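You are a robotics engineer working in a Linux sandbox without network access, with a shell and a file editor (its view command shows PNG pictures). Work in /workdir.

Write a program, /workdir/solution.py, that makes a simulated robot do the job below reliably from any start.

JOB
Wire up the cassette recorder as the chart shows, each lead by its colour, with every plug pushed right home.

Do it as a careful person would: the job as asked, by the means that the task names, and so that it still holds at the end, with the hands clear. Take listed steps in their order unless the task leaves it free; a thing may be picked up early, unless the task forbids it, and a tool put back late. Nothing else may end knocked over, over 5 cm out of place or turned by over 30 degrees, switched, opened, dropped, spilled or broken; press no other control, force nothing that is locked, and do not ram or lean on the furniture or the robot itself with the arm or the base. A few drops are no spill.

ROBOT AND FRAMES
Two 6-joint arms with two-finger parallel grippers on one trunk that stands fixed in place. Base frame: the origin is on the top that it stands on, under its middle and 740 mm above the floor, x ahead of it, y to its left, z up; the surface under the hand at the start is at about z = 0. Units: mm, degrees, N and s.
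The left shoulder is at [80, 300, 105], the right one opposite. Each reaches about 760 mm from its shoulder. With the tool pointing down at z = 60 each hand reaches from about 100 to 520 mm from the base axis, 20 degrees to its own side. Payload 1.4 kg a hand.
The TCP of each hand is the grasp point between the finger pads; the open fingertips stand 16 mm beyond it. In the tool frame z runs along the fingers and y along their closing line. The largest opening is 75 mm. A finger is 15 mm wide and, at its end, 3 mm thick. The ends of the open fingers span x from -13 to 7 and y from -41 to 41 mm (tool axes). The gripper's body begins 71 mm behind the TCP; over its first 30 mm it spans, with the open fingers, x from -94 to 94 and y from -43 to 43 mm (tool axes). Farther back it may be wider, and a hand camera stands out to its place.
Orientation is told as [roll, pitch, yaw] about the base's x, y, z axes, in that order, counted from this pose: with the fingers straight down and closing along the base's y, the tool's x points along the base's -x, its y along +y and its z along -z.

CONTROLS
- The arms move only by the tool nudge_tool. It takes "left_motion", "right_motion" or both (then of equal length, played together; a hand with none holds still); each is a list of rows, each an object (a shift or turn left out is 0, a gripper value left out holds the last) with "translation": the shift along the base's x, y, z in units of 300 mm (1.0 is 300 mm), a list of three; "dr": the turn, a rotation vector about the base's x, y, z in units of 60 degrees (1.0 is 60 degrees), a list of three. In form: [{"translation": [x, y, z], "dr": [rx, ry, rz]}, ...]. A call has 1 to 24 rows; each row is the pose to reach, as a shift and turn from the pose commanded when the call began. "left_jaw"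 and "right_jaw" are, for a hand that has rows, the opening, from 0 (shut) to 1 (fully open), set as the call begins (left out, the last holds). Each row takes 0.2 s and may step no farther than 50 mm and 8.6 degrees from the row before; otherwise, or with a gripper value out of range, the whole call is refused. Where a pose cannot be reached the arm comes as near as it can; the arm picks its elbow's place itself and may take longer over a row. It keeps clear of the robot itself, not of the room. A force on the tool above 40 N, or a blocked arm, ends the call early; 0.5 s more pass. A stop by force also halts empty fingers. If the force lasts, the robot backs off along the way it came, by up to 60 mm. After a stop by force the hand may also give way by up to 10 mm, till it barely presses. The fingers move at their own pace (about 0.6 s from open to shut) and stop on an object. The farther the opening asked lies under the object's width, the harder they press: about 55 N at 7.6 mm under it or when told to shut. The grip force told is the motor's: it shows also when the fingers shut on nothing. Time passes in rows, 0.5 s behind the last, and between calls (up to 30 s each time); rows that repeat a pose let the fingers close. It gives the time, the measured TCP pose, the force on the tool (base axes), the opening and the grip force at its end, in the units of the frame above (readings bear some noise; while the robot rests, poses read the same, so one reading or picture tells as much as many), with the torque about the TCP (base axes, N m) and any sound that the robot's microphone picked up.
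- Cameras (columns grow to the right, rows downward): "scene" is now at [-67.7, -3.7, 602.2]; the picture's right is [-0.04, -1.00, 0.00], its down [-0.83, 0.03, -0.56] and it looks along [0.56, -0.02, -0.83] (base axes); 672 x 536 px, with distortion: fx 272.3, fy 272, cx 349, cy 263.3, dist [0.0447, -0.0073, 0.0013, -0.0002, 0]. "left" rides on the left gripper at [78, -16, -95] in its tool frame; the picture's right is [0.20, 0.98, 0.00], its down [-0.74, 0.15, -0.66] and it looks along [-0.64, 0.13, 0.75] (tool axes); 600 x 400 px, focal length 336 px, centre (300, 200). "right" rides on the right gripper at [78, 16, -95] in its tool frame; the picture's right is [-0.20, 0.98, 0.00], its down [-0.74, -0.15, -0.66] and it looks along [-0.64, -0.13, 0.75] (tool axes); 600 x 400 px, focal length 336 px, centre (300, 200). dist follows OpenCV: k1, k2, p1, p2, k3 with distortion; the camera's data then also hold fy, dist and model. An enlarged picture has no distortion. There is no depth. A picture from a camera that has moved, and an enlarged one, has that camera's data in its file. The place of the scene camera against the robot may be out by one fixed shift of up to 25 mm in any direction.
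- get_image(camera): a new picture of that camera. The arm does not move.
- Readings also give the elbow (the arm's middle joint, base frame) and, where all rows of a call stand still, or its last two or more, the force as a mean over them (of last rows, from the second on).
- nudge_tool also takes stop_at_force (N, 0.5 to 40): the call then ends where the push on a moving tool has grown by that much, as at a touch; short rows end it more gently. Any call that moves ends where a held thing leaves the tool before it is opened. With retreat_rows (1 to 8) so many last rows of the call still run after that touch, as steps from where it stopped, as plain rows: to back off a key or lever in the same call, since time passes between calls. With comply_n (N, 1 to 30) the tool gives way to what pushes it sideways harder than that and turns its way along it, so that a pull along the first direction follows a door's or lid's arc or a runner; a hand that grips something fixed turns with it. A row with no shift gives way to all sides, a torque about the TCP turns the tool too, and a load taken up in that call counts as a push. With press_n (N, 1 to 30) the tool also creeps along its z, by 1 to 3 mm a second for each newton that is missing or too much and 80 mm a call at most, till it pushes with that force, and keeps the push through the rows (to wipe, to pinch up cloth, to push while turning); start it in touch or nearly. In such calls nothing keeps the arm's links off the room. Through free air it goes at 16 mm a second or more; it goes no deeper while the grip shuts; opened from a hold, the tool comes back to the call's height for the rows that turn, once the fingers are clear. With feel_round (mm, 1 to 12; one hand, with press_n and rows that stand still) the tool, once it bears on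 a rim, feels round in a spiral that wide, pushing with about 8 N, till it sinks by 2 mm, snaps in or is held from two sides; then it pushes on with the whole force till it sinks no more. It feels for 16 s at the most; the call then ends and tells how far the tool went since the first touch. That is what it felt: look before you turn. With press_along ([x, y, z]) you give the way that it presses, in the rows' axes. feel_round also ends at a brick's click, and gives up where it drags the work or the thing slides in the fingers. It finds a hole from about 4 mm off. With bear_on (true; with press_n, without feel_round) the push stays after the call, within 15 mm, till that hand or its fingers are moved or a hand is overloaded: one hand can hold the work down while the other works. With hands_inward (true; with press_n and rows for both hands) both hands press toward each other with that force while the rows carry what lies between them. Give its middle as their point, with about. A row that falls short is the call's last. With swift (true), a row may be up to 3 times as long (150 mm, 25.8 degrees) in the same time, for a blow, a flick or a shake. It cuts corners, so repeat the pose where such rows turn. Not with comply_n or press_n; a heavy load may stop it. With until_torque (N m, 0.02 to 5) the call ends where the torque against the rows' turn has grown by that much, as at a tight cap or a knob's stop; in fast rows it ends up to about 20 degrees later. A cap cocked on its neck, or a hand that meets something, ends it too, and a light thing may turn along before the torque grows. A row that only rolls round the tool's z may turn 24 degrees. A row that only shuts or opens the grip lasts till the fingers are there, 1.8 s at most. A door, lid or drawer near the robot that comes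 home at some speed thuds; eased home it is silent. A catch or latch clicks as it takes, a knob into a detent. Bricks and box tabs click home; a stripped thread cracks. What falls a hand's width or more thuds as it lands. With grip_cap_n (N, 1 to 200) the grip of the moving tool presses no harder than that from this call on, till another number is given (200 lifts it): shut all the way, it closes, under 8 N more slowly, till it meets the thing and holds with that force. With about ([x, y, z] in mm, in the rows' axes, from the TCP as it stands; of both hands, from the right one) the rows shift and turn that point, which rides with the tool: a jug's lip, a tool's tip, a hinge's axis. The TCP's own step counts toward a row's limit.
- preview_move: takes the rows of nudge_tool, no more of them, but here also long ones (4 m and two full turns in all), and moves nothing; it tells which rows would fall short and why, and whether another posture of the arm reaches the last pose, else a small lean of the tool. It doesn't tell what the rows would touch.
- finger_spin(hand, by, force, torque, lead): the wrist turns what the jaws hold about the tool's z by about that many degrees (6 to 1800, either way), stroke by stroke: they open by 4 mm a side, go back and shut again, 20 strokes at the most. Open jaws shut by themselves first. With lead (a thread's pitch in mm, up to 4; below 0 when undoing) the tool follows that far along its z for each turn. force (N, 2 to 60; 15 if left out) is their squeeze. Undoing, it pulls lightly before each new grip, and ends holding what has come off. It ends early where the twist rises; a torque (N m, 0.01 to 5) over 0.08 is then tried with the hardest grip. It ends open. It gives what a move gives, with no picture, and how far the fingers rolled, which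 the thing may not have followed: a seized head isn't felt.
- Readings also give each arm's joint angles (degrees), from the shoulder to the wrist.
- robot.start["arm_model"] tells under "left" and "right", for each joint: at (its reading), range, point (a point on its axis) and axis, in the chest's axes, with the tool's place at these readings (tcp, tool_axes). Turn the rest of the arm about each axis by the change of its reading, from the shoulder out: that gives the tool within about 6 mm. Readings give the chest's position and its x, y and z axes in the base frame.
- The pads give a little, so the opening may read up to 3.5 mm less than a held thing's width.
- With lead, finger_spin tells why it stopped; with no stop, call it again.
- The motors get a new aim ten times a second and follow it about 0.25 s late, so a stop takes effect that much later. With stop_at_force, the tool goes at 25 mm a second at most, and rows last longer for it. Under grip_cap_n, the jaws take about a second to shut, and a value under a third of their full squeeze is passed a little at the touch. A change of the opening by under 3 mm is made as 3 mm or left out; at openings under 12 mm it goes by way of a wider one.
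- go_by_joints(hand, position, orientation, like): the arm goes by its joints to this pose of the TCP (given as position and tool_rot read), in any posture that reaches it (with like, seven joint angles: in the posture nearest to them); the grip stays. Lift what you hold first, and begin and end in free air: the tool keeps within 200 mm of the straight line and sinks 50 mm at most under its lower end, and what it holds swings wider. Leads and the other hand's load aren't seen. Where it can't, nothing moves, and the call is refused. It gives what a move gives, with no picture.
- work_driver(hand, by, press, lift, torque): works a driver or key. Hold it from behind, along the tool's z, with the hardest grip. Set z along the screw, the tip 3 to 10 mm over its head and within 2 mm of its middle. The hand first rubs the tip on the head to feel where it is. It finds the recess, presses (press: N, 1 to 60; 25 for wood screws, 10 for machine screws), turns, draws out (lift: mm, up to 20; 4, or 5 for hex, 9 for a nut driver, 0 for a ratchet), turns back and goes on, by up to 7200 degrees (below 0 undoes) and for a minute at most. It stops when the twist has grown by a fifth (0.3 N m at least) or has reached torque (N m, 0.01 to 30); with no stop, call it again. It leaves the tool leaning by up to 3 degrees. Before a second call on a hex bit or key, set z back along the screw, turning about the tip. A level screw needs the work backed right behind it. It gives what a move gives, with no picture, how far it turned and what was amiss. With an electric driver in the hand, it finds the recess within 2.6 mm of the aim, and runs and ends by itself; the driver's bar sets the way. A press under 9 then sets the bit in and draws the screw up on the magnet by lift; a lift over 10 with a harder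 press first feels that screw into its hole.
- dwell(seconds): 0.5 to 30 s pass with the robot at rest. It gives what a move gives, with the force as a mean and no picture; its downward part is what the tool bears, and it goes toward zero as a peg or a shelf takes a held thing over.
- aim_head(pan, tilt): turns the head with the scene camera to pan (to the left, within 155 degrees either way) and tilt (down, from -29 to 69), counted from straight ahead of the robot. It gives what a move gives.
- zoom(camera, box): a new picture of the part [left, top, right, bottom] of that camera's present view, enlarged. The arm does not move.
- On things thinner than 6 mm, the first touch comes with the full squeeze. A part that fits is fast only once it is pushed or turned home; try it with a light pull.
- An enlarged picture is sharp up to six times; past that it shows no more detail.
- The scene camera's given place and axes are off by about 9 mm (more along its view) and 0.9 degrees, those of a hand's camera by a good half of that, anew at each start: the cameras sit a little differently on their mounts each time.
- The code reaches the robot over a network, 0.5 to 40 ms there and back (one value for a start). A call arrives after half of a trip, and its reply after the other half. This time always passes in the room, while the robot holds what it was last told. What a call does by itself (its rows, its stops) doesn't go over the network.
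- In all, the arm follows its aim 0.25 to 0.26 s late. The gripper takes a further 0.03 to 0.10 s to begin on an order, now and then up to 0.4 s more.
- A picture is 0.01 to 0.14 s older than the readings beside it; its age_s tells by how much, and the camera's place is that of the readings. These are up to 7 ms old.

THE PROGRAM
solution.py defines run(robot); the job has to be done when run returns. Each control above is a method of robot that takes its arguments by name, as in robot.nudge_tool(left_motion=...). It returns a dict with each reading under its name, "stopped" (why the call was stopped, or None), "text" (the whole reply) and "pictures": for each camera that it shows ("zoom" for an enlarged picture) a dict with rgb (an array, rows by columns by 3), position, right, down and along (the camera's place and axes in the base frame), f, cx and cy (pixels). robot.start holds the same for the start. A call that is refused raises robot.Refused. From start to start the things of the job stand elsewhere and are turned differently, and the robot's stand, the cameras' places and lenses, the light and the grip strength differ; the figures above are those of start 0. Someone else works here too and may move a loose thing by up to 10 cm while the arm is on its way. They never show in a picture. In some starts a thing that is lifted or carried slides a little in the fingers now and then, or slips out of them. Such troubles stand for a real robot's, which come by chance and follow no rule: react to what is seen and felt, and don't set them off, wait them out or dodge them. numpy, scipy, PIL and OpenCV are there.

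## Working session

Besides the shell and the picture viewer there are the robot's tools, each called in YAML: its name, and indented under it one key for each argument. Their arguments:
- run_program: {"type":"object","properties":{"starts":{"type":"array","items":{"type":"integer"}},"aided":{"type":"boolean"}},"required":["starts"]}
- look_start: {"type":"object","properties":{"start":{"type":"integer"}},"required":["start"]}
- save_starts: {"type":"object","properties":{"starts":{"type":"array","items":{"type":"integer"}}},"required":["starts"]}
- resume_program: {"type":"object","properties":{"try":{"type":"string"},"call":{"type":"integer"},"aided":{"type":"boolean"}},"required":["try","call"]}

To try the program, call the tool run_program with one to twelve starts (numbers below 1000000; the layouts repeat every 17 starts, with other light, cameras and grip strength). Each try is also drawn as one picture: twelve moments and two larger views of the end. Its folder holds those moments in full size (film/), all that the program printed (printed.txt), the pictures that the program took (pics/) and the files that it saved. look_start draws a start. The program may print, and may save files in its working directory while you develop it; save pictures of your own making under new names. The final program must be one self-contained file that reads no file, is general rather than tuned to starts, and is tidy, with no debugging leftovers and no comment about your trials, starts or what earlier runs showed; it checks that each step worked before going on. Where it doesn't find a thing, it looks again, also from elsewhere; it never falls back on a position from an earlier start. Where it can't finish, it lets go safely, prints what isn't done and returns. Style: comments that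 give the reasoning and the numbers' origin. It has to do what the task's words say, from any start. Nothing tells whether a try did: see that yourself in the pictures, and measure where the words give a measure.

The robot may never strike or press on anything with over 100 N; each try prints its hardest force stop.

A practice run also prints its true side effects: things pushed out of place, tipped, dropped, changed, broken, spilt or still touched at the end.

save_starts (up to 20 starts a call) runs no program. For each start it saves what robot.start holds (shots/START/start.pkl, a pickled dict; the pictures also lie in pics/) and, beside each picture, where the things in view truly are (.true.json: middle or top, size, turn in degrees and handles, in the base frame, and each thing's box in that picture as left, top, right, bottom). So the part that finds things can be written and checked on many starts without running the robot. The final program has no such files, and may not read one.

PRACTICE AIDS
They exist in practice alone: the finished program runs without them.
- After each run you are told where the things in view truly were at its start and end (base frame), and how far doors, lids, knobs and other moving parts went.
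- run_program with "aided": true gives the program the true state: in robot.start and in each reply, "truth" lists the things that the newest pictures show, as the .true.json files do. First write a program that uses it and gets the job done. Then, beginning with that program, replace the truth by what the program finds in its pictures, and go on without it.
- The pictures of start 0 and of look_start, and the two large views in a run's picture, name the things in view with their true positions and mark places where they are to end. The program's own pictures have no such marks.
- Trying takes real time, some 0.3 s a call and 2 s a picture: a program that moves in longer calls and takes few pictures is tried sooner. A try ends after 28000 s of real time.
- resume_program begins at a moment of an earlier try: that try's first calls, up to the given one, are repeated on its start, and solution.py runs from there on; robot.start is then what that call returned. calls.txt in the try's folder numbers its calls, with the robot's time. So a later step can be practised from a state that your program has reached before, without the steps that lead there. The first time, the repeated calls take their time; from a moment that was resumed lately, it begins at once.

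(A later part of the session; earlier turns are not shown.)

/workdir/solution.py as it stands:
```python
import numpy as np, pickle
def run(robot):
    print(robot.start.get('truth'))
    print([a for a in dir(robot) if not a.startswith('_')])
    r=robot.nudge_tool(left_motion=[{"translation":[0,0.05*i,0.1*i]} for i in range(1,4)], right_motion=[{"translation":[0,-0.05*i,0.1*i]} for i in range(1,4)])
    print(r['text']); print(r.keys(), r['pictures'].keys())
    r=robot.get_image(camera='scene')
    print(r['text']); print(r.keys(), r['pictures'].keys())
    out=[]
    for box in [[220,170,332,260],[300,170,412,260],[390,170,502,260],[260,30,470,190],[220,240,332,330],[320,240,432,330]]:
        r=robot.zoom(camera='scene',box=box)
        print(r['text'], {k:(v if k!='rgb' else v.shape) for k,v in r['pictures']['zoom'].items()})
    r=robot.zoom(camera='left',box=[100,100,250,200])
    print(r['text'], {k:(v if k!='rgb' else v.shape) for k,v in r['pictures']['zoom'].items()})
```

```bash
cd /workdir; ls -R runs/003_start0; cat runs/003_start0/printed.txt | cut -c1-1500; cat runs/003_start0/calls.txt | cut -c1-300
```

```text
runs/003_start0:
calls.txt
film
film.png
pics
printed.txt
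solution.py

runs/003_start0/film:
00_0s.png
01_0s.png
02_0s.png
03_1s.png
04_1s.png
05_1s.png
06_1s.png
07_1s.png
08_1s.png
09_1s.png
10_1s.png
11_1s.png

runs/003_start0/pics:
000_left.json
000_left.png
000_right.json
000_right.png
000_scene.json
000_scene.png
002_scene.json
002_scene.png
003_zoom.json
003_zoom.png
004_zoom.json
004_zoom.png
005_zoom.json
005_zoom.png
006_zoom.json
006_zoom.png
007_zoom.json
007_zoom.png
008_zoom.json
008_zoom.png
009_zoom.json
009_zoom.png
[{'name': 'white lead', 'centre': [229.0, 98.0, 3.0], 'corners': [[176.0, 111.0, 2.0], [188.0, 61.0, 2.0], [307.0, 87.0, 6.0], [293.0, 146.0, 6.0]], 'top_z': 7.0}, {'name': 'white plug', 'centre': [316.0, 151.0, 6.0], 'size': [13.0, 13.0, 52.0], 'yaw': -76.0, 'tilt': 90, 'foot_top_z': [-2.0, 15.0]}, {'name': 'white plug', 'centre': [331.0, 93.0, 6.0], 'size': [13.0, 13.0, 52.0], 'yaw': -76.0, 'tilt': 90, 'foot_top_z': [-2.0, 15.0]}, {'name': 'red lead', 'centre': [215.0, -8.0, 3.0], 'corners': [[159.0, 6.0, 2.0], [161.0, -34.0, 2.0], [291.0, -31.0, 6.0], [286.0, 29.0, 6.0]], 'top_z': 7.0}, {'name': 'red plug', 'centre': [310.0, 31.0, 6.0], 'size': [13.0, 13.0, 52.0], 'yaw': -85.0, 'tilt': 90, 'foot_top_z': [-2.0, 15.0]}, {'name': 'red plug', 'centre': [315.0, -28.0, 6.0], 'size': [13.0, 13.0, 52.0], 'yaw': -85.0, 'tilt': 90, 'foot_top_z': [-2.0, 15.0]}, {'name': 'blue lead', 'centre': [177.0, 239.0, 3.0], 'corners': [[124.0, 221.0, 2.0], [248.0, 204.0, 6.0], [252.0, 264.0, 6.0], [131.0, 267.0, 2.0]], 'top_z': 7.0}, {'name': 'blue plug', 'centre': [276.0, 262.0, 6.0], 'size': [13.0, 13.0, 52.0], 'yaw': -94.0, 'tilt': 90, 'foot_top_z': [-2.0, 15.0]}, {'name': 'blue plug', 'centre': [272.0, 202.0, 6.0], 'size': [13.0, 13.0, 52.0], 'yaw': -94.0, 'tilt': 90, 'foot_top_z': [-2.0, 15.0]}, {'name': 'green lead',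 'centre': [245.0, -361.0, 3.0], 'corners': [[191.0, -356.0, 2.0], [209.0, -403.0, 2.0], [324.0, -362.0, 6.0], [302.0, -306.0, 6.0]], 'top_z': 7.0}, {'name': 'green plug', 'ce
['Refused', 'start']
time_s: 0.9
left_position: [303.6, 318.2, 174.6]
left_tool_rot: [-0.4, 0.7, 0.0]
left_ft_force: [-1.4, -0.5, -0.8]
left_torque: [-0.01, 0.01, -0.03]
left_gripper_width: 75.0
left_grasp_force: 0.0
left_joint angles: [-3.8, 5.0, 0.0, 88.2, 87.5, 89.6, -3.8]
left_elbow: [103.1, 303.1, 368.0]
left hand out of reach, approached as far as the arm can: row 2 (row 2: joint 4 at its end (1 is at the shoulder); short by 15.0 mm and 0.0 degrees)
right_position: [303.9, -320.8, 174.3]
right_tool_rot: [0.2, 0.8, -0.1]
right_ft_force: [-1.3, -0.3, -0.9]
right_torque: [-0.05, -0.04, 0.0]
right_gripper_width: 75.0
right_grasp_force: 0.1
right_joint angles: [-4.2, 5.3, 0.0, 87.9, 87.6, 89.9, -4.2]
right_elbow: [103.9, -303.2, 367.9]
right hand out of reach, approached as far as the arm can: row 2 (row 2: joint 4 at its end (1 is at the shoulder); short by 12.0 mm and 0.0 degrees)
left joints allow a turn about the tool's z of: [110.0, -120.0]
right joints allow a turn about the tool's z of: [120.0, -110.0]
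chest position: [-0.1, 0.0, 105.1]
chest axes: [[1.0, 0.0, 0.0], [0.0, 1.0, 0.0], [0.0, 0.0, 1.0]]
head pan, tilt: [-2.3, 55.9]
dict_keys(['stopped', 'text', 'time_s', 'left_position', 'left_tool_rot', 'left_ft_force', 'left_torque', 'left_gripper_width', 'left_grasp_force', 'left_joint angles', 'left_elbow', 'left hand out of reach, approached as far as the arm can', 'right_position', 'right_tool_rot', 'right_ft_force', 'right_torque', 'right_gripper_width', 'right_grasp_force', 'right_joint angles', 'right_elbow', 'right hand out of reach, approached as far as the arm can', "left joints allow a turn about the tool's z of", "right joints allow a turn about the tool's z of", 'chest position', 'chest axes', 'head pan, tilt', 'truth', 'pictures']) dict_keys([])
taken
dict_keys(['stopped', 'text', 'taken', 'truth', 'pictures']) dict_keys(['scene'])
5.99 times; it has an f, cx and cy of its own {'position': array([-67.7,  -3.7, 602.2]), 'right': array([-0.0402, -0.9992,  0.    ]), 'down': array([-0.8271,  0.0333, -0.5611]), 'along': array([ 0.5606, -0.0226, -0.8278]), 'f': 1631.4, 'cx': 769.2, 'cy': 557.5, 'age_s': 0.097, 'rgb': (538, 672, 3)}
5.99 times; it has an f, cx and cy of its own {'position': array([-67.7,  -3.7, 602.2]), 'right': array([-0.0402, -0.9992,  0.    ]), 'down': array([-0.8271,  0.0333, -0.5611]), 'along': array([ 0.5606, -0.0226, -0.8278]), 'f': 1631.4, 'cx': 294.3, 'cy': 557.5, 'age_s': 0.094, 'rgb': (538, 672, 3)}
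6.00 times; it has an f, cx and cy of its own {'position': array([-67.7,  -3.7, 602.2]), 'right': array([-0.0402, -0.9992,  0.    ]), 'down': array([-0.8271,  0.0333, -0.5611]), 'along': array([ 0.5606, -0.0226, -0.8278]), 'f': 1632.8, 'cx': -239.3, 'cy': 557.5, 'age_s': 0.104, 'rgb': (538, 672, 3)}
3.23 times; it has an f, cx and cy of its own {'position': array([-67.7,  -3.7, 602.2]), 'right': array([-0.0402, -0.9992,  0.    ]), 'down': array([-0.8271,  0.0333, -0.5611]), 'along': array([ 0.5606, -0.0226, -0.8278]), 'f': 879.3, 'cx': 285.3, 'cy': 754.1, 'age_s': 0.09, 'rgb': (538, 672, 3)}
5.99 times; it has an f, cx and cy of its own {'position': array([-67.7,  -3.7, 602.2]), 'right': array([-0.0402, -0.9992,  0.    ]), 'down': array([-0.8271,  0.0333, -0.561 ]), 'along': array([ 0.5606, -0.0226, -0.8278]), 'f': 1629.9, 'cx': 768.8, 'cy': 139.5, 'age_s': 0.11, 'rgb': (538, 672, 3)}
5.99 times; it has an f, cx and cy of its own {'position': array([-67.7,  -3.7, 602.2]), 'right': array([-0.0402, -0.9992,  0.    ]), 'down': array([-0.8271,  0.0333, -0.561 ]), 'along': array([ 0.5606, -0.0226, -0.8278]), 'f': 1629.9, 'cx': 175.2, 'cy': 139.5, 'age_s': 0.12, 'rgb': (538, 672, 3)}
4.00 times; it has an f, cx and cy of its own {'position': array([226.3, 302.1, 269.9]), 'right': array([-0.2033,  0.9791, -0.0041]), 'down': array([0.747 , 0.1577, 0.646 ]), 'along': array([ 0.6331,  0.1282, -0.7634]), 'f': 1344.3, 'cx': 800.0, 'cy': 400.0, 'age_s': 0.112, 'rgb': (400, 600, 3)}
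1 0.9 s nudge_tool
2 0.9 s get_image
3 1.0 s zoom
4 1.0 s zoom
5 1.0 s zoom
6 1.0 s zoom
7 1.1 s zoom
8 1.1 s zoom
9 1.1 s zoom
```

View /workdir/runs/003_start0/film.png

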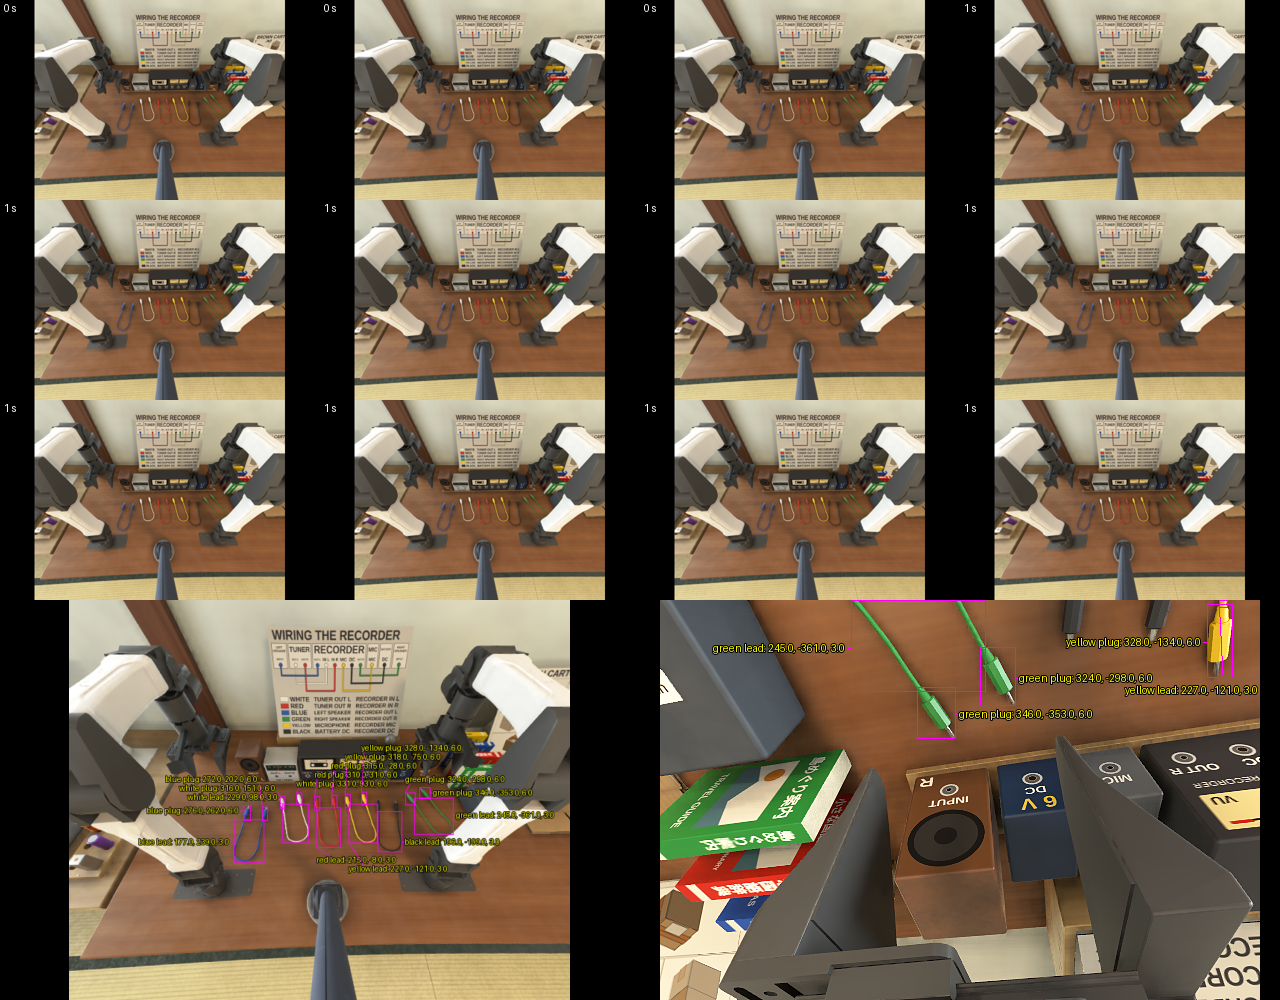

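```bash
cd /workdir; cat > tile.py <<'E'
import sys,cv2,numpy as np
out=sys.argv[1]; n=int(sys.argv[2]); fs=sys.argv[3:]
ims=[cv2.imread(f) for f in fs]
H=max(i.shape[0] for i in ims);W=max(i.shape[1] for i in ims)
L=[]
for f,i in zip(fs,ims):
    c=np.zeros((H,W,3),np.uint8);c[:i.shape[0],:i.shape[1]]=i
    cv2.putText(c,f.split('/')[-1][:-4],(4,16),0,0.55,(0,255,255),2);L.append(c)
while len(L)%n: L.append(L[0]*0)
cv2.imwrite(out,np.vstack([np.hstack(L[k:k+n]) for k in range(0,len(L),n)]))
E
python3 tile.py v/a.png 3 runs/003_start0/pics/00[3-8]_zoom.png
```

```text
(no output)
```

View /workdir/v/a.png

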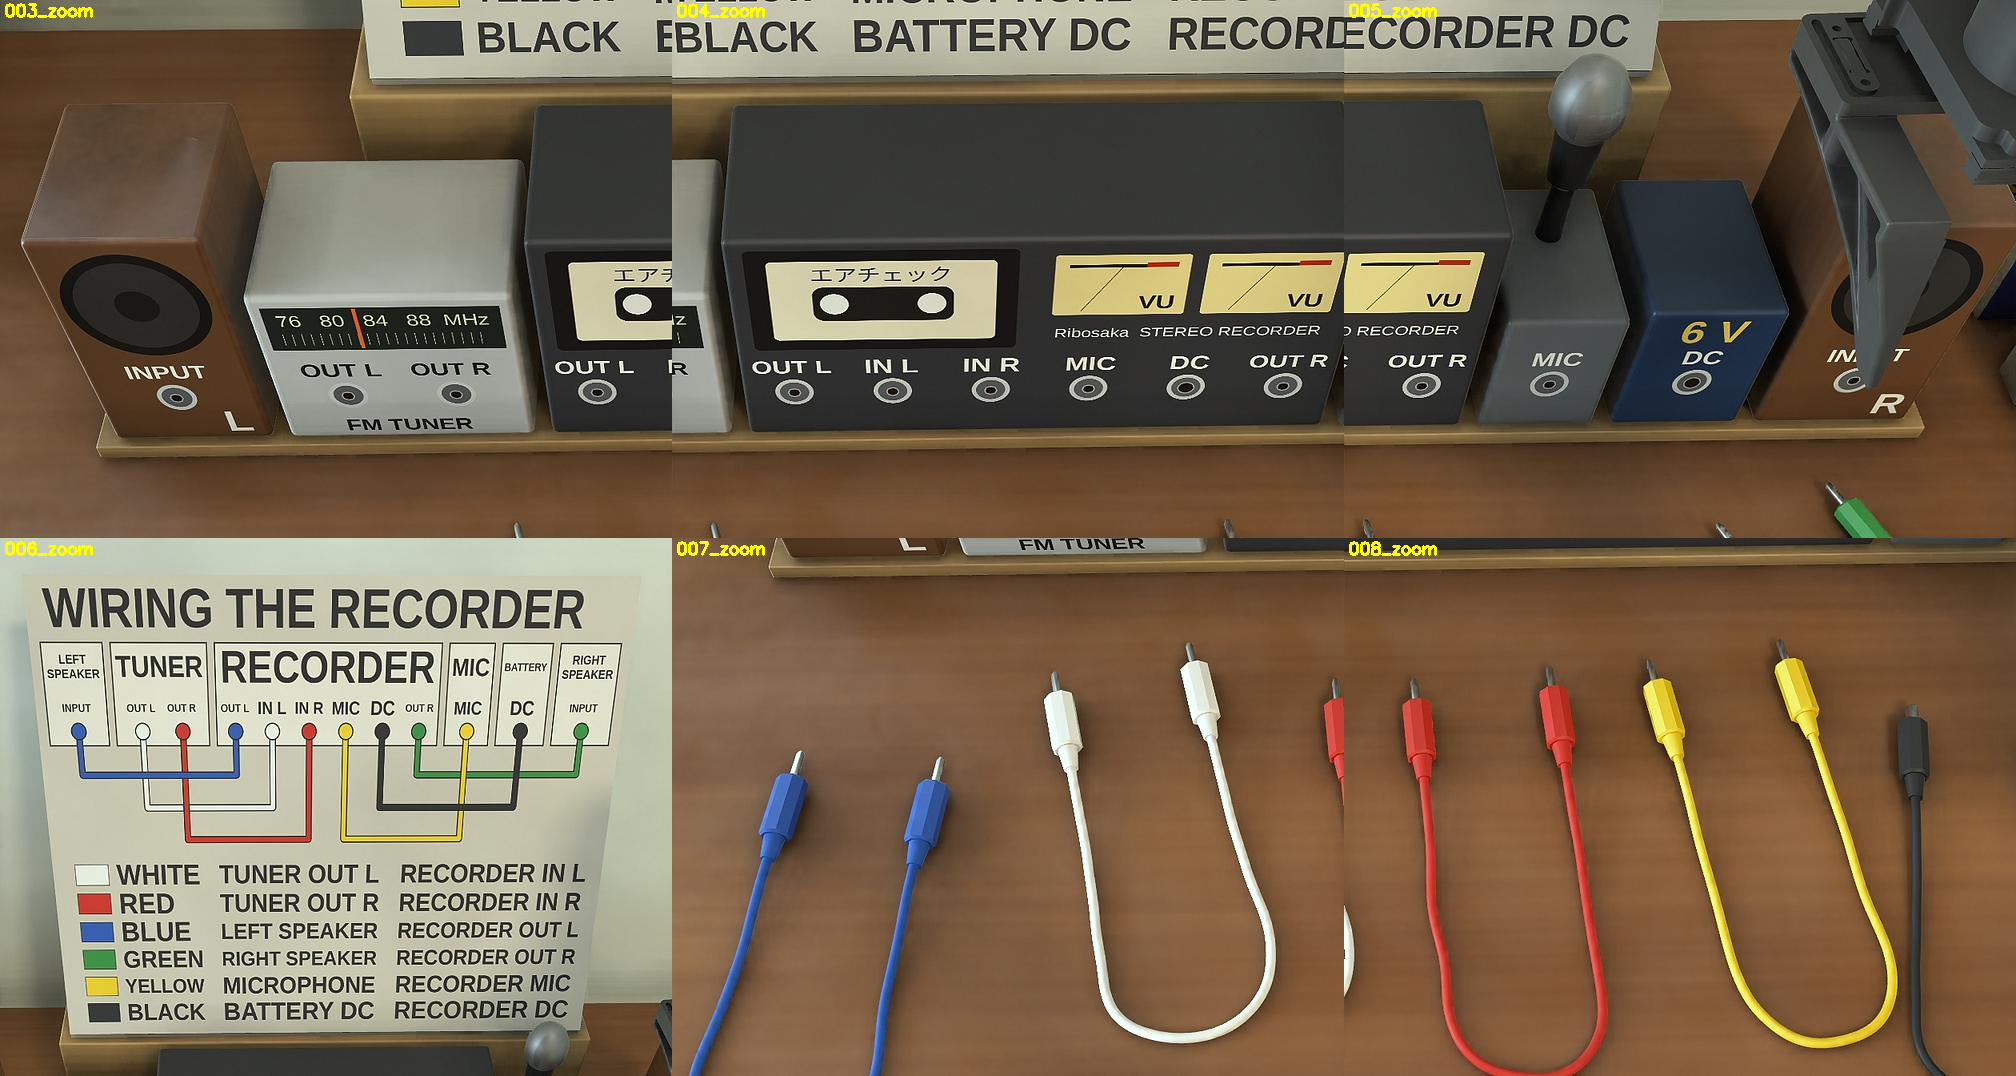

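```bash
cd /workdir; cat > kin.py <<'E'
import numpy as np, pickle
from scipy.spatial.transform import Rotation as Rot
from scipy.optimize import least_squares
s=pickle.load(open('shots/0/start.pkl','rb'))
R0=np.diag([-1.,1,-1])
def fk(h,q,pts=False):
    m=s['arm_model'][h]; R=np.eye(3); t=np.zeros(3); P=[]
    for i in range(7):
        if i==2: continue
        a=np.array(m['axis'][i]);a=a/np.linalg.norm(a);p=np.array(m['point'][i])
        P.append(R@p+t+[0,0,105])
        Ri=Rot.from_rotvec(a*np.radians(q[i]-m['at'][i])).as_matrix()
        t=R@(p-Ri@p)+t; R=R@Ri
    out=R@np.array(m['tcp'])+t+[0,0,105], R@np.array(m['tool_axes']).T
    return out+(P,) if pts else out
def ik(h,p,R):
    m=s['arm_model'][h]; idx=[0,1,3,4,5,6]
    def f(x):
        q=np.zeros(7);q[idx]=x;a,B=fk(h,q)
        return np.r_[a-p,Rot.from_matrix(B@R.T).as_rotvec()*200]
    rg=np.array(m['range'])[idx]
    r=least_squares(f,np.array(m['at'])[idx],bounds=(rg[:,0],rg[:,1]))
    return r.x,np.linalg.norm(r.fun)
def ori(pitch,yaw,roll=0): return Rot.from_euler('xyz',[roll,pitch,yaw],degrees=True).as_matrix()@R0
if __name__=='__main__':
    np.set_printoptions(precision=1,suppress=True)
    print(fk('left',[-3.8, 5.0, 0.0, 88.2, 87.5, 89.6, -3.8]))
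    for p in [(400,300,35),(400,150,35),(400,0,35),(400,-120,35),(270,260,15),(270,260,80),(215,176,15),(200,176,90),(250,0,15),(250,0,100),(350,-140,15),(200,400,150),(300,450,200)]:
        for pit in (-15,-30):
            x,e=ik('left',np.array(p,float),ori(pit,0)); print(p,pit,x,round(e,2))
E
python3 kin.py
cat > m0.py <<'E'
import json,numpy as np
np.set_printoptions(precision=1,suppress=True)
def cam(n): return json.load(open(f'runs/003_start0/pics/00{n}_zoom.json'))
def ray(c,u,v): return np.array(c['along'])+np.array(c['right'])*(u-c['cx'])/c['f']+np.array(c['down'])*(v-c['cy'])/c['f']
def onz(n,u,v,z):
    c=cam(n);d=ray(c,u,v);p=np.array(c['position']);return p+d*(z-p[2])/d[2]
print('plugs'); 
for u,v in [(1054,672),(1058,692),(1068,745),(1073,770),(1188,642),(1194,662),(1207,714),(1213,738),(800,751),(793,776),(776,833),(768,860)]: print(onz(7,u-672,v-538,6))
print('board',onz(3,100,458,0),onz(5,1922-1344,436,0))
print('sockets')
for n,u,v in [(3,177,398),(3,348,396),(3,455,394),(3,597,392),(4,794-672,392),(4,892-672,391),(4,990-672,390),(4,1088-672,388),(4,1185-672,387),(4,1282-672,386),(5,1421-1344,386),(5,1549-1344,384),(5,1692-1344,382),(5,1853-1344,381)]: print(onz(n,u,v,35))
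E
python3 m0.py
```

```text
(array([303.5, 317.9, 174.5]), array([[-1.,  0., -0.],
       [ 0.,  1., -0.],
       [ 0., -0., -1.]]))
(400, 300, 35) -15 [  0.   13.6 109.4  42.   90.    0. ] 0.0
(400, 300, 35) -30 [  0.    1.8 126.3  21.9  90.    0. ] 0.0
(400, 150, 35) -15 [ 23.8  20.5 100.3  45.5  96.   23.1] 0.0
(400, 150, 35) -30 [ 27.    9.8 117.   26.  103.1  23.8] 0.0
(400, 0, 35) -15 [41.5 39.5 70.9 58.2 99.9 40.5] 0.0
(400, 0, 35) -30 [ 45.5  29.4  89.5  39.1 110.9  41.4] 0.0
(400, -120, 35) -15 [ 51.   70.6  13.8  83.1 101.6  49.9] 13.39
(400, -120, 35) -30 [ 54.9  55.8  43.9  61.9 114.2  51. ] 0.0
(270, 260, 15) -15 [ 10.8 -12.  140.3  37.   92.8  10.5] 0.0
(270, 260, 15) -30 [ 13.6 -27.1 152.9  24.9  96.8  11.9] 0.0
(270, 260, 80) -15 [ 10.8 -16.6 128.2  53.6  92.8  10.5] 0.0
(270, 260, 80) -30 [ 13.6 -31.5 139.7  42.5  96.8  11.9] 0.0
(215, 176, 15) -15 [ 38.8 -15.  142.3  40.9  99.3  37.8] 0.0
(215, 176, 15) -30 [ 48.4 -25.9 151.2  33.8 112.   44.3] 0.0
(200, 176, 90) -15 [ 41.6 -22.2 129.3  61.5  99.9  40.7] 0.0
(200, 176, 90) -30 [ 52.6 -32.1 136.5  56.3 113.4  48.5] 0.0
(250, 0, 15) -15 [ 57.7  19.9 105.5  46.5 102.6  56.8] 0.0
(250, 0, 15) -30 [ 64.2  14.7 114.3  36.9 116.8  60.9] 0.0
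(250, 0, 100) -15 [ 57.7  15.9  90.9  65.  102.6  56.8] 0.0
(250, 0, 100) -30 [ 64.2   9.7 100.3  55.9 116.8  60.9] 0.0
(350, -140, 15) -15 [ 56.7  72.6  13.8  84.8 102.5  55.7] 2.17
(350, -140, 15) -30 [ 60.9  53.3  52.9  58.1 115.9  57.3] 0.0
(200, 400, 150) -15 [-35.6 -24.9 117.3  75.4  81.3 -34.7] 0.0
(200, 400, 150) -30 [-46.5 -35.5 124.4  69.4  68.7 -42.4] 0.0
(300, 450, 200) -15 [-32.1   1.2  85.3  80.8  82.1 -31.2] 0.0
(300, 450, 200) -30 [-37.6 -10.4  98.4  67.4  72.2 -33.7] 0.0
plugs
[345.9 151.1   6. ]
[335.1 148.3   6. ]
[307.5 141.5   6. ]
[294.8 138.3   6. ]
[359.8  92.5   6. ]
[348.8  89.4   6. ]
[321.   82.5   6. ]
[308.5  79.4   6. ]
[309.1 256.1   6. ]
[296.6 256.8   6. ]
[269.2 258.9   6. ]
[256.7 259.8   6. ]
board [408.5 288.6   0. ] [ 393.5 -406.1    0. ]
sockets
[413.7 243.5  35. ]
[411.8 166.8  35. ]
[411.  118.7  35. ]
[409.6  54.8  35. ]
[409.6  54.8  35. ]
[408.5  10.7  35. ]
[407.3 -33.6  35. ]
[406.6 -77.9  35. ]
[ 405.5 -121.7   35. ]
[ 404.3 -165.6   35. ]
[ 404.2 -165.7   35. ]
[ 403.  -223.8   35. ]
[ 401.6 -288.7   35. ]
[ 399.3 -361.6   35. ]
```

```bash
cd /workdir; cat > xlib.py <<'E'
import numpy as np, pickle, cv2
from scipy.spatial.transform import Rotation as Rot
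np.set_printoptions(precision=2,suppress=True,linewidth=200)
R0=np.diag([-1.,1,-1])
def ori(pitch,yaw=0,roll=0): return Rot.from_euler('xyz',[roll,pitch,yaw],degrees=True).as_matrix()@R0
class X:
    def __init__(s,robot):
        s.robot=robot; s.r=robot.start
    def pose(s,h):
        e=s.r[h+'_tool_rot']; return np.array(s.r[h+'_position'],float),ori(e[1],e[2],e[0])
    def show(s,h,tag=''):
        r=s.r; print(tag,h,r['time_s'],r[h+'_position'],r[h+'_tool_rot'],'F',r[h+'_ft_force'],'w',r[h+'_gripper_width'],r[h+'_grasp_force'],'q',r[h+'_joint angles'],r['stopped'],[ (k,v) for k,v in r.items() if not any(k.startswith(a) for a in ('left_','right_','left j','right j','chest','head','text','time','stopped','pictures','truth'))])
    def rel(s,h,d,rv=(0,0,0),step=30,hold=0,jaw=None,n=None,**kw):
        d=np.array(d,float);rv=np.array(rv,float)
        n=n or int(max(1,np.ceil(np.linalg.norm(d)/step),np.ceil(np.linalg.norm(rv)/6)))
        rows=[{'translation':list(d*k/n/300),'dr':list(rv*k/n/60)} for k in range(1,n+1)]
        rows+=[rows[-1]]*hold
        a={h+'_motion':rows}
        if jaw is not None: a[h+'_jaw']=jaw/75
        s.r=s.robot.nudge_tool(**a,**kw); return s.r
    def to(s,h,p,R=None,**kw):
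        p0,Rc=s.pose(h)
        rv=np.zeros(3) if R is None else Rot.from_matrix(R@Rc.T).as_rotvec(degrees=True)
        return s.rel(h,np.array(p)-p0,rv,**kw)
    def pic(s,c): return s.robot.get_image(camera=c)['pictures'][c]
    def zoom(s,c,b): return s.robot.zoom(camera=c,box=b)['pictures']['zoom']
E
cat > e.py <<'E'
def run(robot):
    x=X(robot); h='left'
    x.to(h,[250,262,70],ori(-25,-4),hold=2); x.show(h)
    x.pic(h)
    x.rel(h,[0,0,0],jaw=30,hold=3); x.show(h)
    x.pic(h)
    x.rel(h,[0,0,0],jaw=0,hold=3); x.show(h)
    x.pic(h)
    x.rel(h,[0,0,0],jaw=30,hold=3); x.show(h)
    x.to(h,[250,262,45],ori(-25,-4),hold=2); x.show(h)
    x.pic(h)
    x.to(h,[340,100,50],ori(-25,0),hold=2); x.show(h)
    x.pic(h); x.pic('scene')
    # small steps
    for ax in range(3):
        for sg in (1,1,1,1,1,1,-1,-1,-1,-1,-1,-1):
            d=np.zeros(3);d[ax]=sg; x.rel(h,d,hold=1); x.show(h,str(d))
    x.to('right',[335,-90,70],ori(-35,90)) ; x.show('right')
    x.pic('right')
E
cat xlib.py e.py > solution.py
```

```text
(no output)
```

run_program:
  starts: [0]

```text
start 0: the program ran to its end; ended at 47 s after 50 calls; force stops 0; side effects: none; picture: runs/004_start0/film.png
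truly, at the start (base frame, mm): white lead middle [229.0, 98.0, 3.0]; white plug middle [316.0, 151.0, 6.0], turned -76.0 degrees; white plug middle [331.0, 93.0, 6.0], turned -76.0 degrees; red lead middle [215.0, -8.0, 3.0]; red plug middle [310.0, 31.0, 6.0], turned -85.0 degrees; red plug middle [315.0, -28.0, 6.0], turned -85.0 degrees; blue lead middle [177.0, 239.0, 3.0]; blue plug middle [276.0, 262.0, 6.0], turned -94.0 degrees; blue plug middle [272.0, 202.0, 6.0], turned -94.0 degrees; green lead middle [245.0, -361.0, 3.0]; green plug middle [324.0, -298.0, 6.0], turned -69.0 degrees; green plug middle [346.0, -353.0, 6.0], turned -69.0 degrees; yellow lead middle [227.0, -121.0, 3.0]; yellow plug middle [318.0, -75.0, 6.0], turned -81.0 degrees; yellow plug middle [328.0, -134.0, 6.0], turned -81.0 degrees; black lead middle [196.0, -199.0, 3.0]
truly, at the end (base frame, mm): white lead middle [229.0, 98.0, 3.0]; white plug middle [316.0, 151.0, 6.0], turned -76.0 degrees; white plug middle [331.0, 93.0, 6.0], turned -76.0 degrees; red lead middle [215.0, -8.0, 3.0]; red plug middle [310.0, 31.0, 6.0], turned -85.0 degrees; red plug middle [315.0, -28.0, 6.0], turned -85.0 degrees; blue lead middle [177.0, 239.0, 3.0]; blue plug middle [276.0, 262.0, 6.0], turned -94.0 degrees; blue plug middle [272.0, 202.0, 6.0], turned -94.0 degrees; green lead middle [245.0, -361.0, 3.0]; green plug middle [324.0, -298.0, 6.0], turned -69.0 degrees; green plug middle [346.0, -353.0, 6.0], turned -69.0 degrees; yellow lead middle [227.0, -121.0, 3.0]; yellow plug middle [318.0, -75.0, 6.0], turned -81.0 degrees; yellow plug middle [328.0, -134.0, 6.0], turned -81.0 degrees; black lead middle [196.0, -199.0, 3.0]
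37.7, 105.2, 35.5] None []
[ 0. -1.  0.] left 29.1 [338.5, 102.3, 46.5] [0.3, -24.7, -0.4] F [-0.6, 0.0, -0.6] w 29.9 0.0 q [38.5, 7.5, 0.0, 115.1, 37.7, 105.2, 35.5] None []
[ 0. -1.  0.] left 30.0 [338.4, 102.2, 46.5] [0.3, -24.7, -0.5] F [0.3, 0.1, -0.1] w 29.9 0.1 q [38.6, 7.5, 0.0, 115.1, 37.7, 105.2, 35.5] None []
[ 0. -1.  0.] left 30.9 [338.1, 101.9, 46.4] [0.3, -24.7, -0.5] F [1.1, 0.3, -0.1] w 29.9 0.0 q [38.6, 7.5, 0.0, 115.0, 37.7, 105.2, 35.5] None []
[ 0. -1.  0.] left 31.8 [338.7, 100.8, 47.2] [0.2, -24.8, -0.4] F [-0.3, 0.6, -0.2] w 29.9 0.1 q [38.7, 7.5, 0.0, 114.9, 37.8, 105.2, 35.6] None []
[0. 0. 1.] left 32.7 [338.5, 101.0, 47.5] [0.2, -24.7, -0.5] F [0.0, 0.4, -1.5] w 29.9 0.1 q [38.7, 7.5, 0.0, 114.8, 37.9, 105.2, 35.6] None []
[0. 0. 1.] left 33.6 [338.5, 101.0, 47.5] [0.2, -24.7, -0.5] F [-0.6, 0.6, -0.5] w 29.9 0.1 q [38.7, 7.5, 0.0, 114.8, 37.9, 105.2, 35.6] None []
[0. 0. 1.] left 34.6 [338.5, 101.4, 47.7] [0.3, -24.6, -0.5] F [-0.1, 0.7, -0.5] w 29.9 0.0 q [38.7, 7.5, 0.0, 114.7, 38.1, 105.2, 35.6] None []
[0. 0. 1.] left 35.5 [338.1, 100.6, 49.2] [0.3, -24.6, -0.5] F [0.3, 0.4, 0.1] w 29.9 0.1 q [38.8, 7.5, 0.0, 114.3, 38.5, 105.2, 35.7] None []
[0. 0. 1.] left 36.4 [337.9, 100.8, 49.1] [0.3, -24.6, -0.5] F [0.4, -0.3, 0.0] w 29.9 0.1 q [38.8, 7.5, 0.0, 114.3, 38.6, 105.2, 35.7] None []
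[0. 0. 1.] left 37.3 [337.4, 101.1, 49.2] [0.4, -24.4, -0.6] F [-0.6, 0.0, -0.2] w 29.9 0.2 q [38.8, 7.5, 0.0, 114.3, 38.8, 105.2, 35.7] None []
[ 0.  0. -1.] left 38.2 [337.4, 101.1, 49.2] [0.4, -24.4, -0.6] F [0.7, -0.5, -0.2] w 29.9 0.0 q [38.8, 7.5, 0.0, 114.3, 38.8, 105.2, 35.7] None []
[ 0.  0. -1.] left 39.1 [337.3, 101.1, 49.1] [0.4, -24.4, -0.6] F [-0.2, 0.7, 0.0] w 29.9 0.1 q [38.8, 7.5, 0.0, 114.3, 38.8, 105.2, 35.7] None []
[ 0.  0. -1.] left 40.1 [337.4, 101.1, 49.1] [0.4, -24.4, -0.6] F [0.3, -0.1, 0.3] w 29.9 0.1 q [38.8, 7.5, 0.0, 114.3, 38.8, 105.2, 35.7] None []
[ 0.  0. -1.] left 41.0 [337.5, 101.1, 49.1] [0.4, -24.4, -0.6] F [0.2, 0.3, -0.6] w 29.9 0.1 q [38.8, 7.5, 0.0, 114.3, 38.8, 105.2, 35.7] None []
[ 0.  0. -1.] left 41.9 [337.9, 100.9, 49.2] [0.3, -24.5, -0.5] F [-0.2, 0.0, 0.1] w 29.9 0.0 q [38.8, 7.5, 0.0, 114.3, 38.7, 105.2, 35.7] None []
[ 0.  0. -1.] left 42.8 [338.7, 99.7, 49.4] [0.1, -24.8, -0.4] F [0.1, -0.3, 0.3] w 29.9 0.0 q [38.8, 7.5, 0.0, 114.3, 38.3, 105.2, 35.7] None []
 right 46.6 [333.7, -93.1, 70.3] [0.2, -34.7, 89.2] F [0.0, -0.6, 0.9] w 75.0 0.0 q [28.5, 5.3, 0.0, 113.6, 42.7, 60.1, -55.8] None []
```

```bash
cd /workdir; cut -c1-135 runs/004_start0/printed.txt | head -28; python3 tile.py v/a.png 3 $(ls runs/004_start0/pics/0[0-9][0-9]_*.png | grep -v 000_ | grep -v scene)
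```

```text
 left 1.9 [251.2, 261.6, 71.0] [-0.2, -24.8, -4.2] F [0.2, -0.1, 0.7] w 75.0 0.0 q [12.5, -31.2, 0.0, 140.2, 46.4, 93.3, 7.6] None []
 left 3.7 [251.2, 262.0, 71.0] [-0.2, -24.8, -4.2] F [1.0, 0.0, -0.3] w 30.4 0.1 q [12.4, -31.2, 0.0, 140.2, 46.4, 93.2, 7.5] None []
 left 5.2 [251.2, 261.9, 71.0] [-0.2, -24.8, -4.2] F [0.4, -0.9, -0.4] w 0.0 39.6 q [12.4, -31.2, 0.0, 140.2, 46.4, 93.2, 7.5] None []
 left 6.7 [251.2, 261.8, 71.0] [-0.2, -24.8, -4.2] F [0.3, -0.4, -0.5] w 29.9 0.1 q [12.4, -31.2, 0.0, 140.2, 46.4, 93.2, 7.5] None []
 left 7.5 [249.9, 262.3, 59.3] [-0.2, -24.9, -3.8] F [0.2, 0.3, -0.1] w 29.9 0.1 q [12.4, -31.3, 0.0, 143.0, 43.6, 93.4, 7.8] None [('l
 left 9.8 [338.9, 101.2, 48.6] [-0.2, -25.2, -0.3] F [-0.6, 0.2, 0.5] w 29.9 0.2 q [38.6, 7.1, 0.0, 115.2, 37.4, 105.1, 35.5] None []
[1. 0. 0.] left 10.7 [340.3, 100.7, 48.9] [-0.2, -25.1, -0.3] F [-1.0, 1.4, -0.3] w 29.9 0.0 q [38.6, 7.3, 0.0, 114.8, 37.6, 105.1, 35.
[1. 0. 0.] left 11.6 [340.1, 101.1, 48.0] [0.0, -25.0, -0.3] F [-0.6, 0.6, -0.3] w 29.9 0.1 q [38.5, 7.5, 0.0, 114.8, 37.5, 105.1, 35.5
[1. 0. 0.] left 12.6 [340.1, 101.1, 48.0] [0.0, -25.0, -0.3] F [-0.5, 0.2, 0.5] w 29.9 0.1 q [38.5, 7.5, 0.0, 114.8, 37.6, 105.1, 35.5]
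[1. 0. 0.] left 13.5 [341.7, 100.0, 49.0] [-0.1, -25.1, -0.2] F [-0.6, 0.1, -0.4] w 29.9 0.0 q [38.5, 7.7, 0.0, 114.3, 37.6, 105.1, 35.
[1. 0. 0.] left 14.4 [343.0, 99.6, 48.8] [-0.2, -25.1, -0.2] F [-1.3, 0.6, 0.6] w 29.9 0.0 q [38.4, 8.0, 0.0, 114.1, 37.6, 105.1, 35.5]
[1. 0. 0.] left 15.3 [343.3, 99.4, 48.8] [-0.2, -25.1, -0.2] F [-0.9, 1.0, 0.3] w 29.9 0.0 q [38.4, 8.0, 0.0, 114.0, 37.6, 105.1, 35.5]
[-1.  0.  0.] left 16.2 [343.3, 99.4, 48.8] [-0.2, -25.1, -0.2] F [-0.7, 0.8, -0.1] w 29.9 0.0 q [38.4, 8.0, 0.0, 114.0, 37.6, 105.1, 3
[-1.  0.  0.] left 17.1 [343.0, 98.9, 49.0] [-0.2, -25.2, -0.2] F [0.1, 0.0, -0.2] w 29.9 0.0 q [38.5, 8.0, 0.0, 114.0, 37.6, 105.1, 35
[-1.  0.  0.] left 18.1 [343.0, 98.9, 49.0] [-0.2, -25.2, -0.2] F [-1.4, -0.3, -0.9] w 29.9 0.0 q [38.5, 8.0, 0.0, 114.0, 37.6, 105.1, 
[-1.  0.  0.] left 19.0 [342.8, 98.7, 49.0] [-0.2, -25.2, -0.3] F [0.7, -0.5, 0.2] w 29.9 0.1 q [38.6, 8.0, 0.0, 114.0, 37.6, 105.1, 35
[-1.  0.  0.] left 19.9 [342.6, 98.4, 49.0] [-0.2, -25.2, -0.3] F [0.8, 0.6, -0.1] w 29.9 0.1 q [38.6, 8.0, 0.0, 114.0, 37.6, 105.1, 35
[-1.  0.  0.] left 20.8 [341.8, 97.9, 48.6] [-0.2, -25.1, -0.3] F [0.7, -0.4, 0.1] w 29.9 0.0 q [38.8, 8.0, 0.0, 114.1, 37.6, 105.2, 35
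[0. 1. 0.] left 21.7 [340.6, 99.1, 47.1] [0.0, -24.9, -0.4] F [0.2, -0.2, -0.6] w 29.9 0.0 q [38.7, 8.0, 0.0, 114.4, 37.6, 105.2, 35.7]
[0. 1. 0.] left 22.6 [340.5, 100.2, 46.7] [0.1, -24.8, -0.3] F [1.2, -0.3, -0.6] w 29.9 0.0 q [38.6, 8.0, 0.0, 114.5, 37.6, 105.2, 35.6
[0. 1. 0.] left 23.6 [340.2, 100.6, 46.8] [0.1, -24.8, -0.3] F [0.4, -0.2, -0.5] w 29.9 0.0 q [38.6, 7.9, 0.0, 114.6, 37.6, 105.2, 35.6
[0. 1. 0.] left 24.5 [340.2, 101.1, 46.8] [0.1, -24.9, -0.2] F [0.2, -0.4, -0.8] w 29.9 0.0 q [38.5, 7.7, 0.0, 114.7, 37.6, 105.2, 35.6
[0. 1. 0.] left 25.4 [340.2, 101.5, 47.1] [0.1, -24.9, -0.2] F [1.5, -0.6, 0.7] w 29.9 0.0 q [38.4, 7.6, 0.0, 114.7, 37.6, 105.2, 35.6]
[0. 1. 0.] left 26.3 [339.2, 103.0, 46.4] [0.2, -24.7, -0.3] F [0.6, -0.4, 0.0] w 29.9 0.1 q [38.3, 7.5, 0.0, 115.1, 37.6, 105.2, 35.5]
[ 0. -1.  0.] left 27.2 [339.1, 102.9, 46.4] [0.2, -24.7, -0.3] F [0.3, -1.2, 0.7] w 29.9 0.1 q [38.4, 7.5, 0.0, 115.1, 37.6, 105.2, 35
[ 0. -1.  0.] left 28.1 [338.9, 102.7, 46.4] [0.3, -24.7, -0.3] F [0.9, 0.2, -0.2] w 29.9 0.0 q [38.4, 7.5, 0.0, 115.1, 37.7, 105.2, 35
[ 0. -1.  0.] left 29.1 [338.5, 102.3, 46.5] [0.3, -24.7, -0.4] F [-0.6, 0.0, -0.6] w 29.9 0.0 q [38.5, 7.5, 0.0, 115.1, 37.7, 105.2, 3
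[ 0. -1.  0.] left 30.0 [338.4, 102.2, 46.5] [0.3, -24.7, -0.5] F [0.3, 0.1, -0.1] w 29.9 0.1 q [38.6, 7.5, 0.0, 115.1, 37.7, 105.2, 35
```

View /workdir/v/a.png

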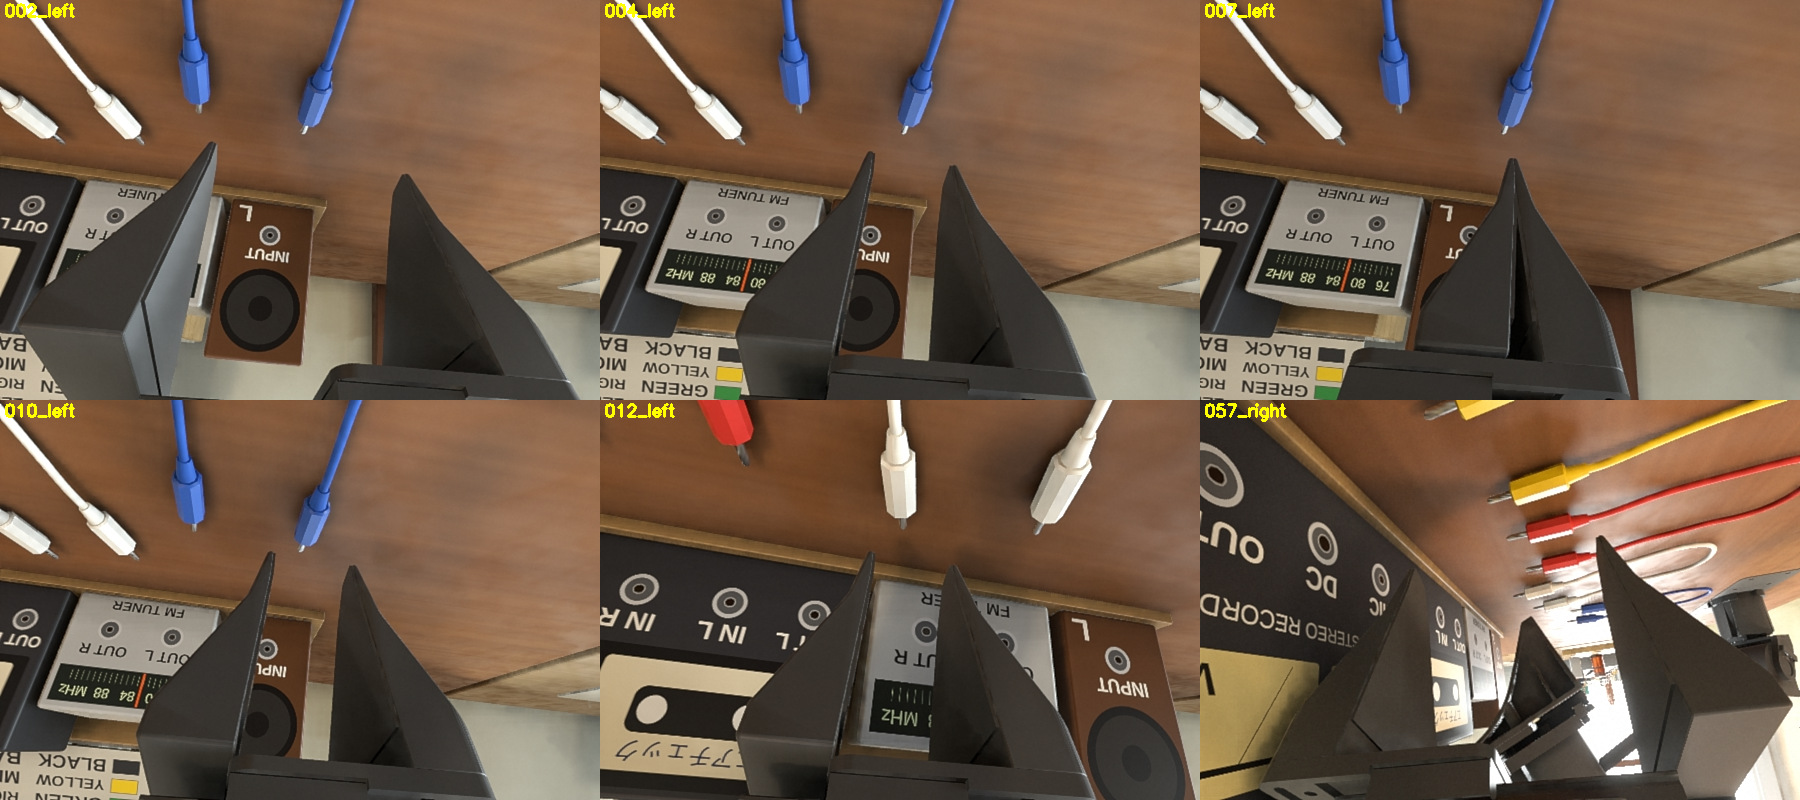

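```bash
cd /workdir; sed -n 5p runs/004_start0/printed.txt; python3 -c "
import cv2
a=cv2.imread('runs/004_start0/pics/'+[f for f in sorted(__import__('os').listdir('runs/004_start0/pics')) if f.endswith('scene.png')][-1])
cv2.imwrite('v/a.png',cv2.resize(a[60:420,0:480],None,fx=2,fy=2,interpolation=cv2.INTER_CUBIC))"; ls runs/004_start0/film
```

```text
 left 7.5 [249.9, 262.3, 59.3] [-0.2, -24.9, -3.8] F [0.2, 0.3, -0.1] w 29.9 0.1 q [12.4, -31.3, 0.0, 143.0, 43.6, 93.4, 7.8] None [('left hand out of reach, approached as far as the arm can', "row 1 (row 1: the arm would meet the robot's body; short by 14.0 mm and 0.0 degrees)")]
00_0s.png
01_5s.png
02_10s.png
03_10s.png
04_15s.png
05_21s.png
06_26s.png
07_32s.png
08_37s.png
09_37s.png
10_43s.png
11_47s.png
```

View /workdir/v/a.png

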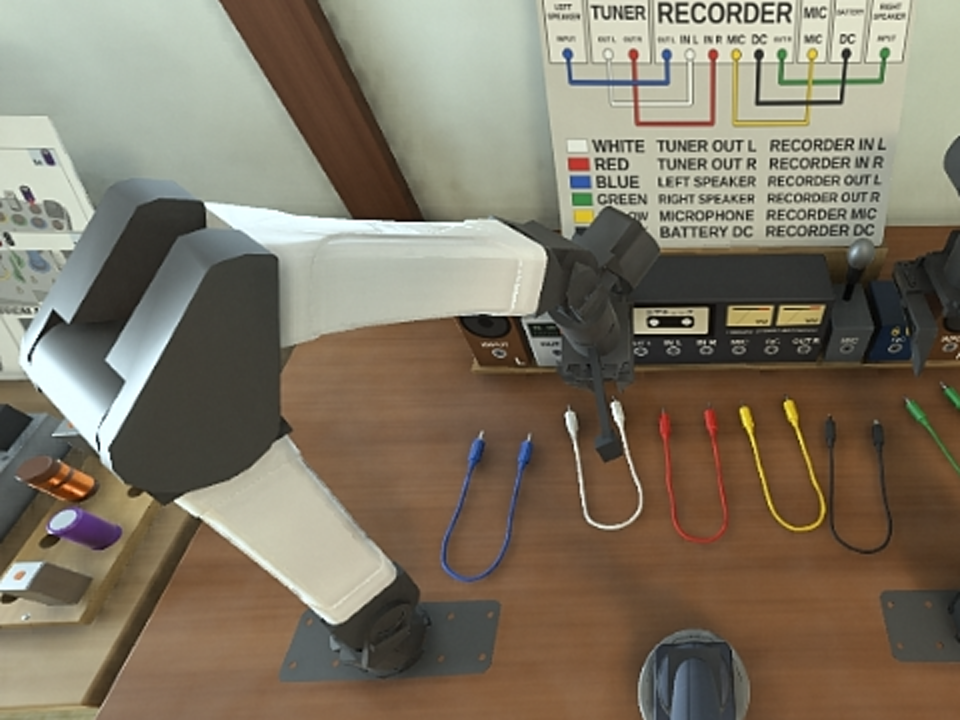

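```bash
cd /workdir; cat > e.py <<'E'
def run(robot):
    x=X(robot); h='left'
    x.to(h,[330,280,60],ori(-15,0),hold=2); x.show(h)
    p0,Rc=x.pose(h)
    first=True
    for pit in (0,-10,-15,-20,-25):
        for yaw in (-20,0,20):
            out=[]
            for y in (180,240,300,360,420):
                rv=Rot.from_matrix(ori(pit,yaw)@Rc.T).as_rotvec(degrees=True)
                rows=[{'translation':list((np.array([xx,y,20])-p0)/300),'dr':list(rv/60)} for xx in range(330,140,-10)]
                r=robot.preview_move(left_motion=rows)
                if first and y==300: print(r); first=False
                import re
                m=re.search(r'rows? (\d+)',r['text'])
                out.append(330-10*(int(m.group(1))-2) if m else 0)
            print(pit,yaw,out)
    x.to(h,[300,100,60],ori(0,0),hold=2,jaw=13); x.show(h)
    x.to('right',[300,-60,70],ori(-35,90)) ; x.show('right')
    x.pic('right'); x.zoom('right',[200,100,500,300])
E
cat xlib.py e.py > solution.py
```

```text
(no output)
```

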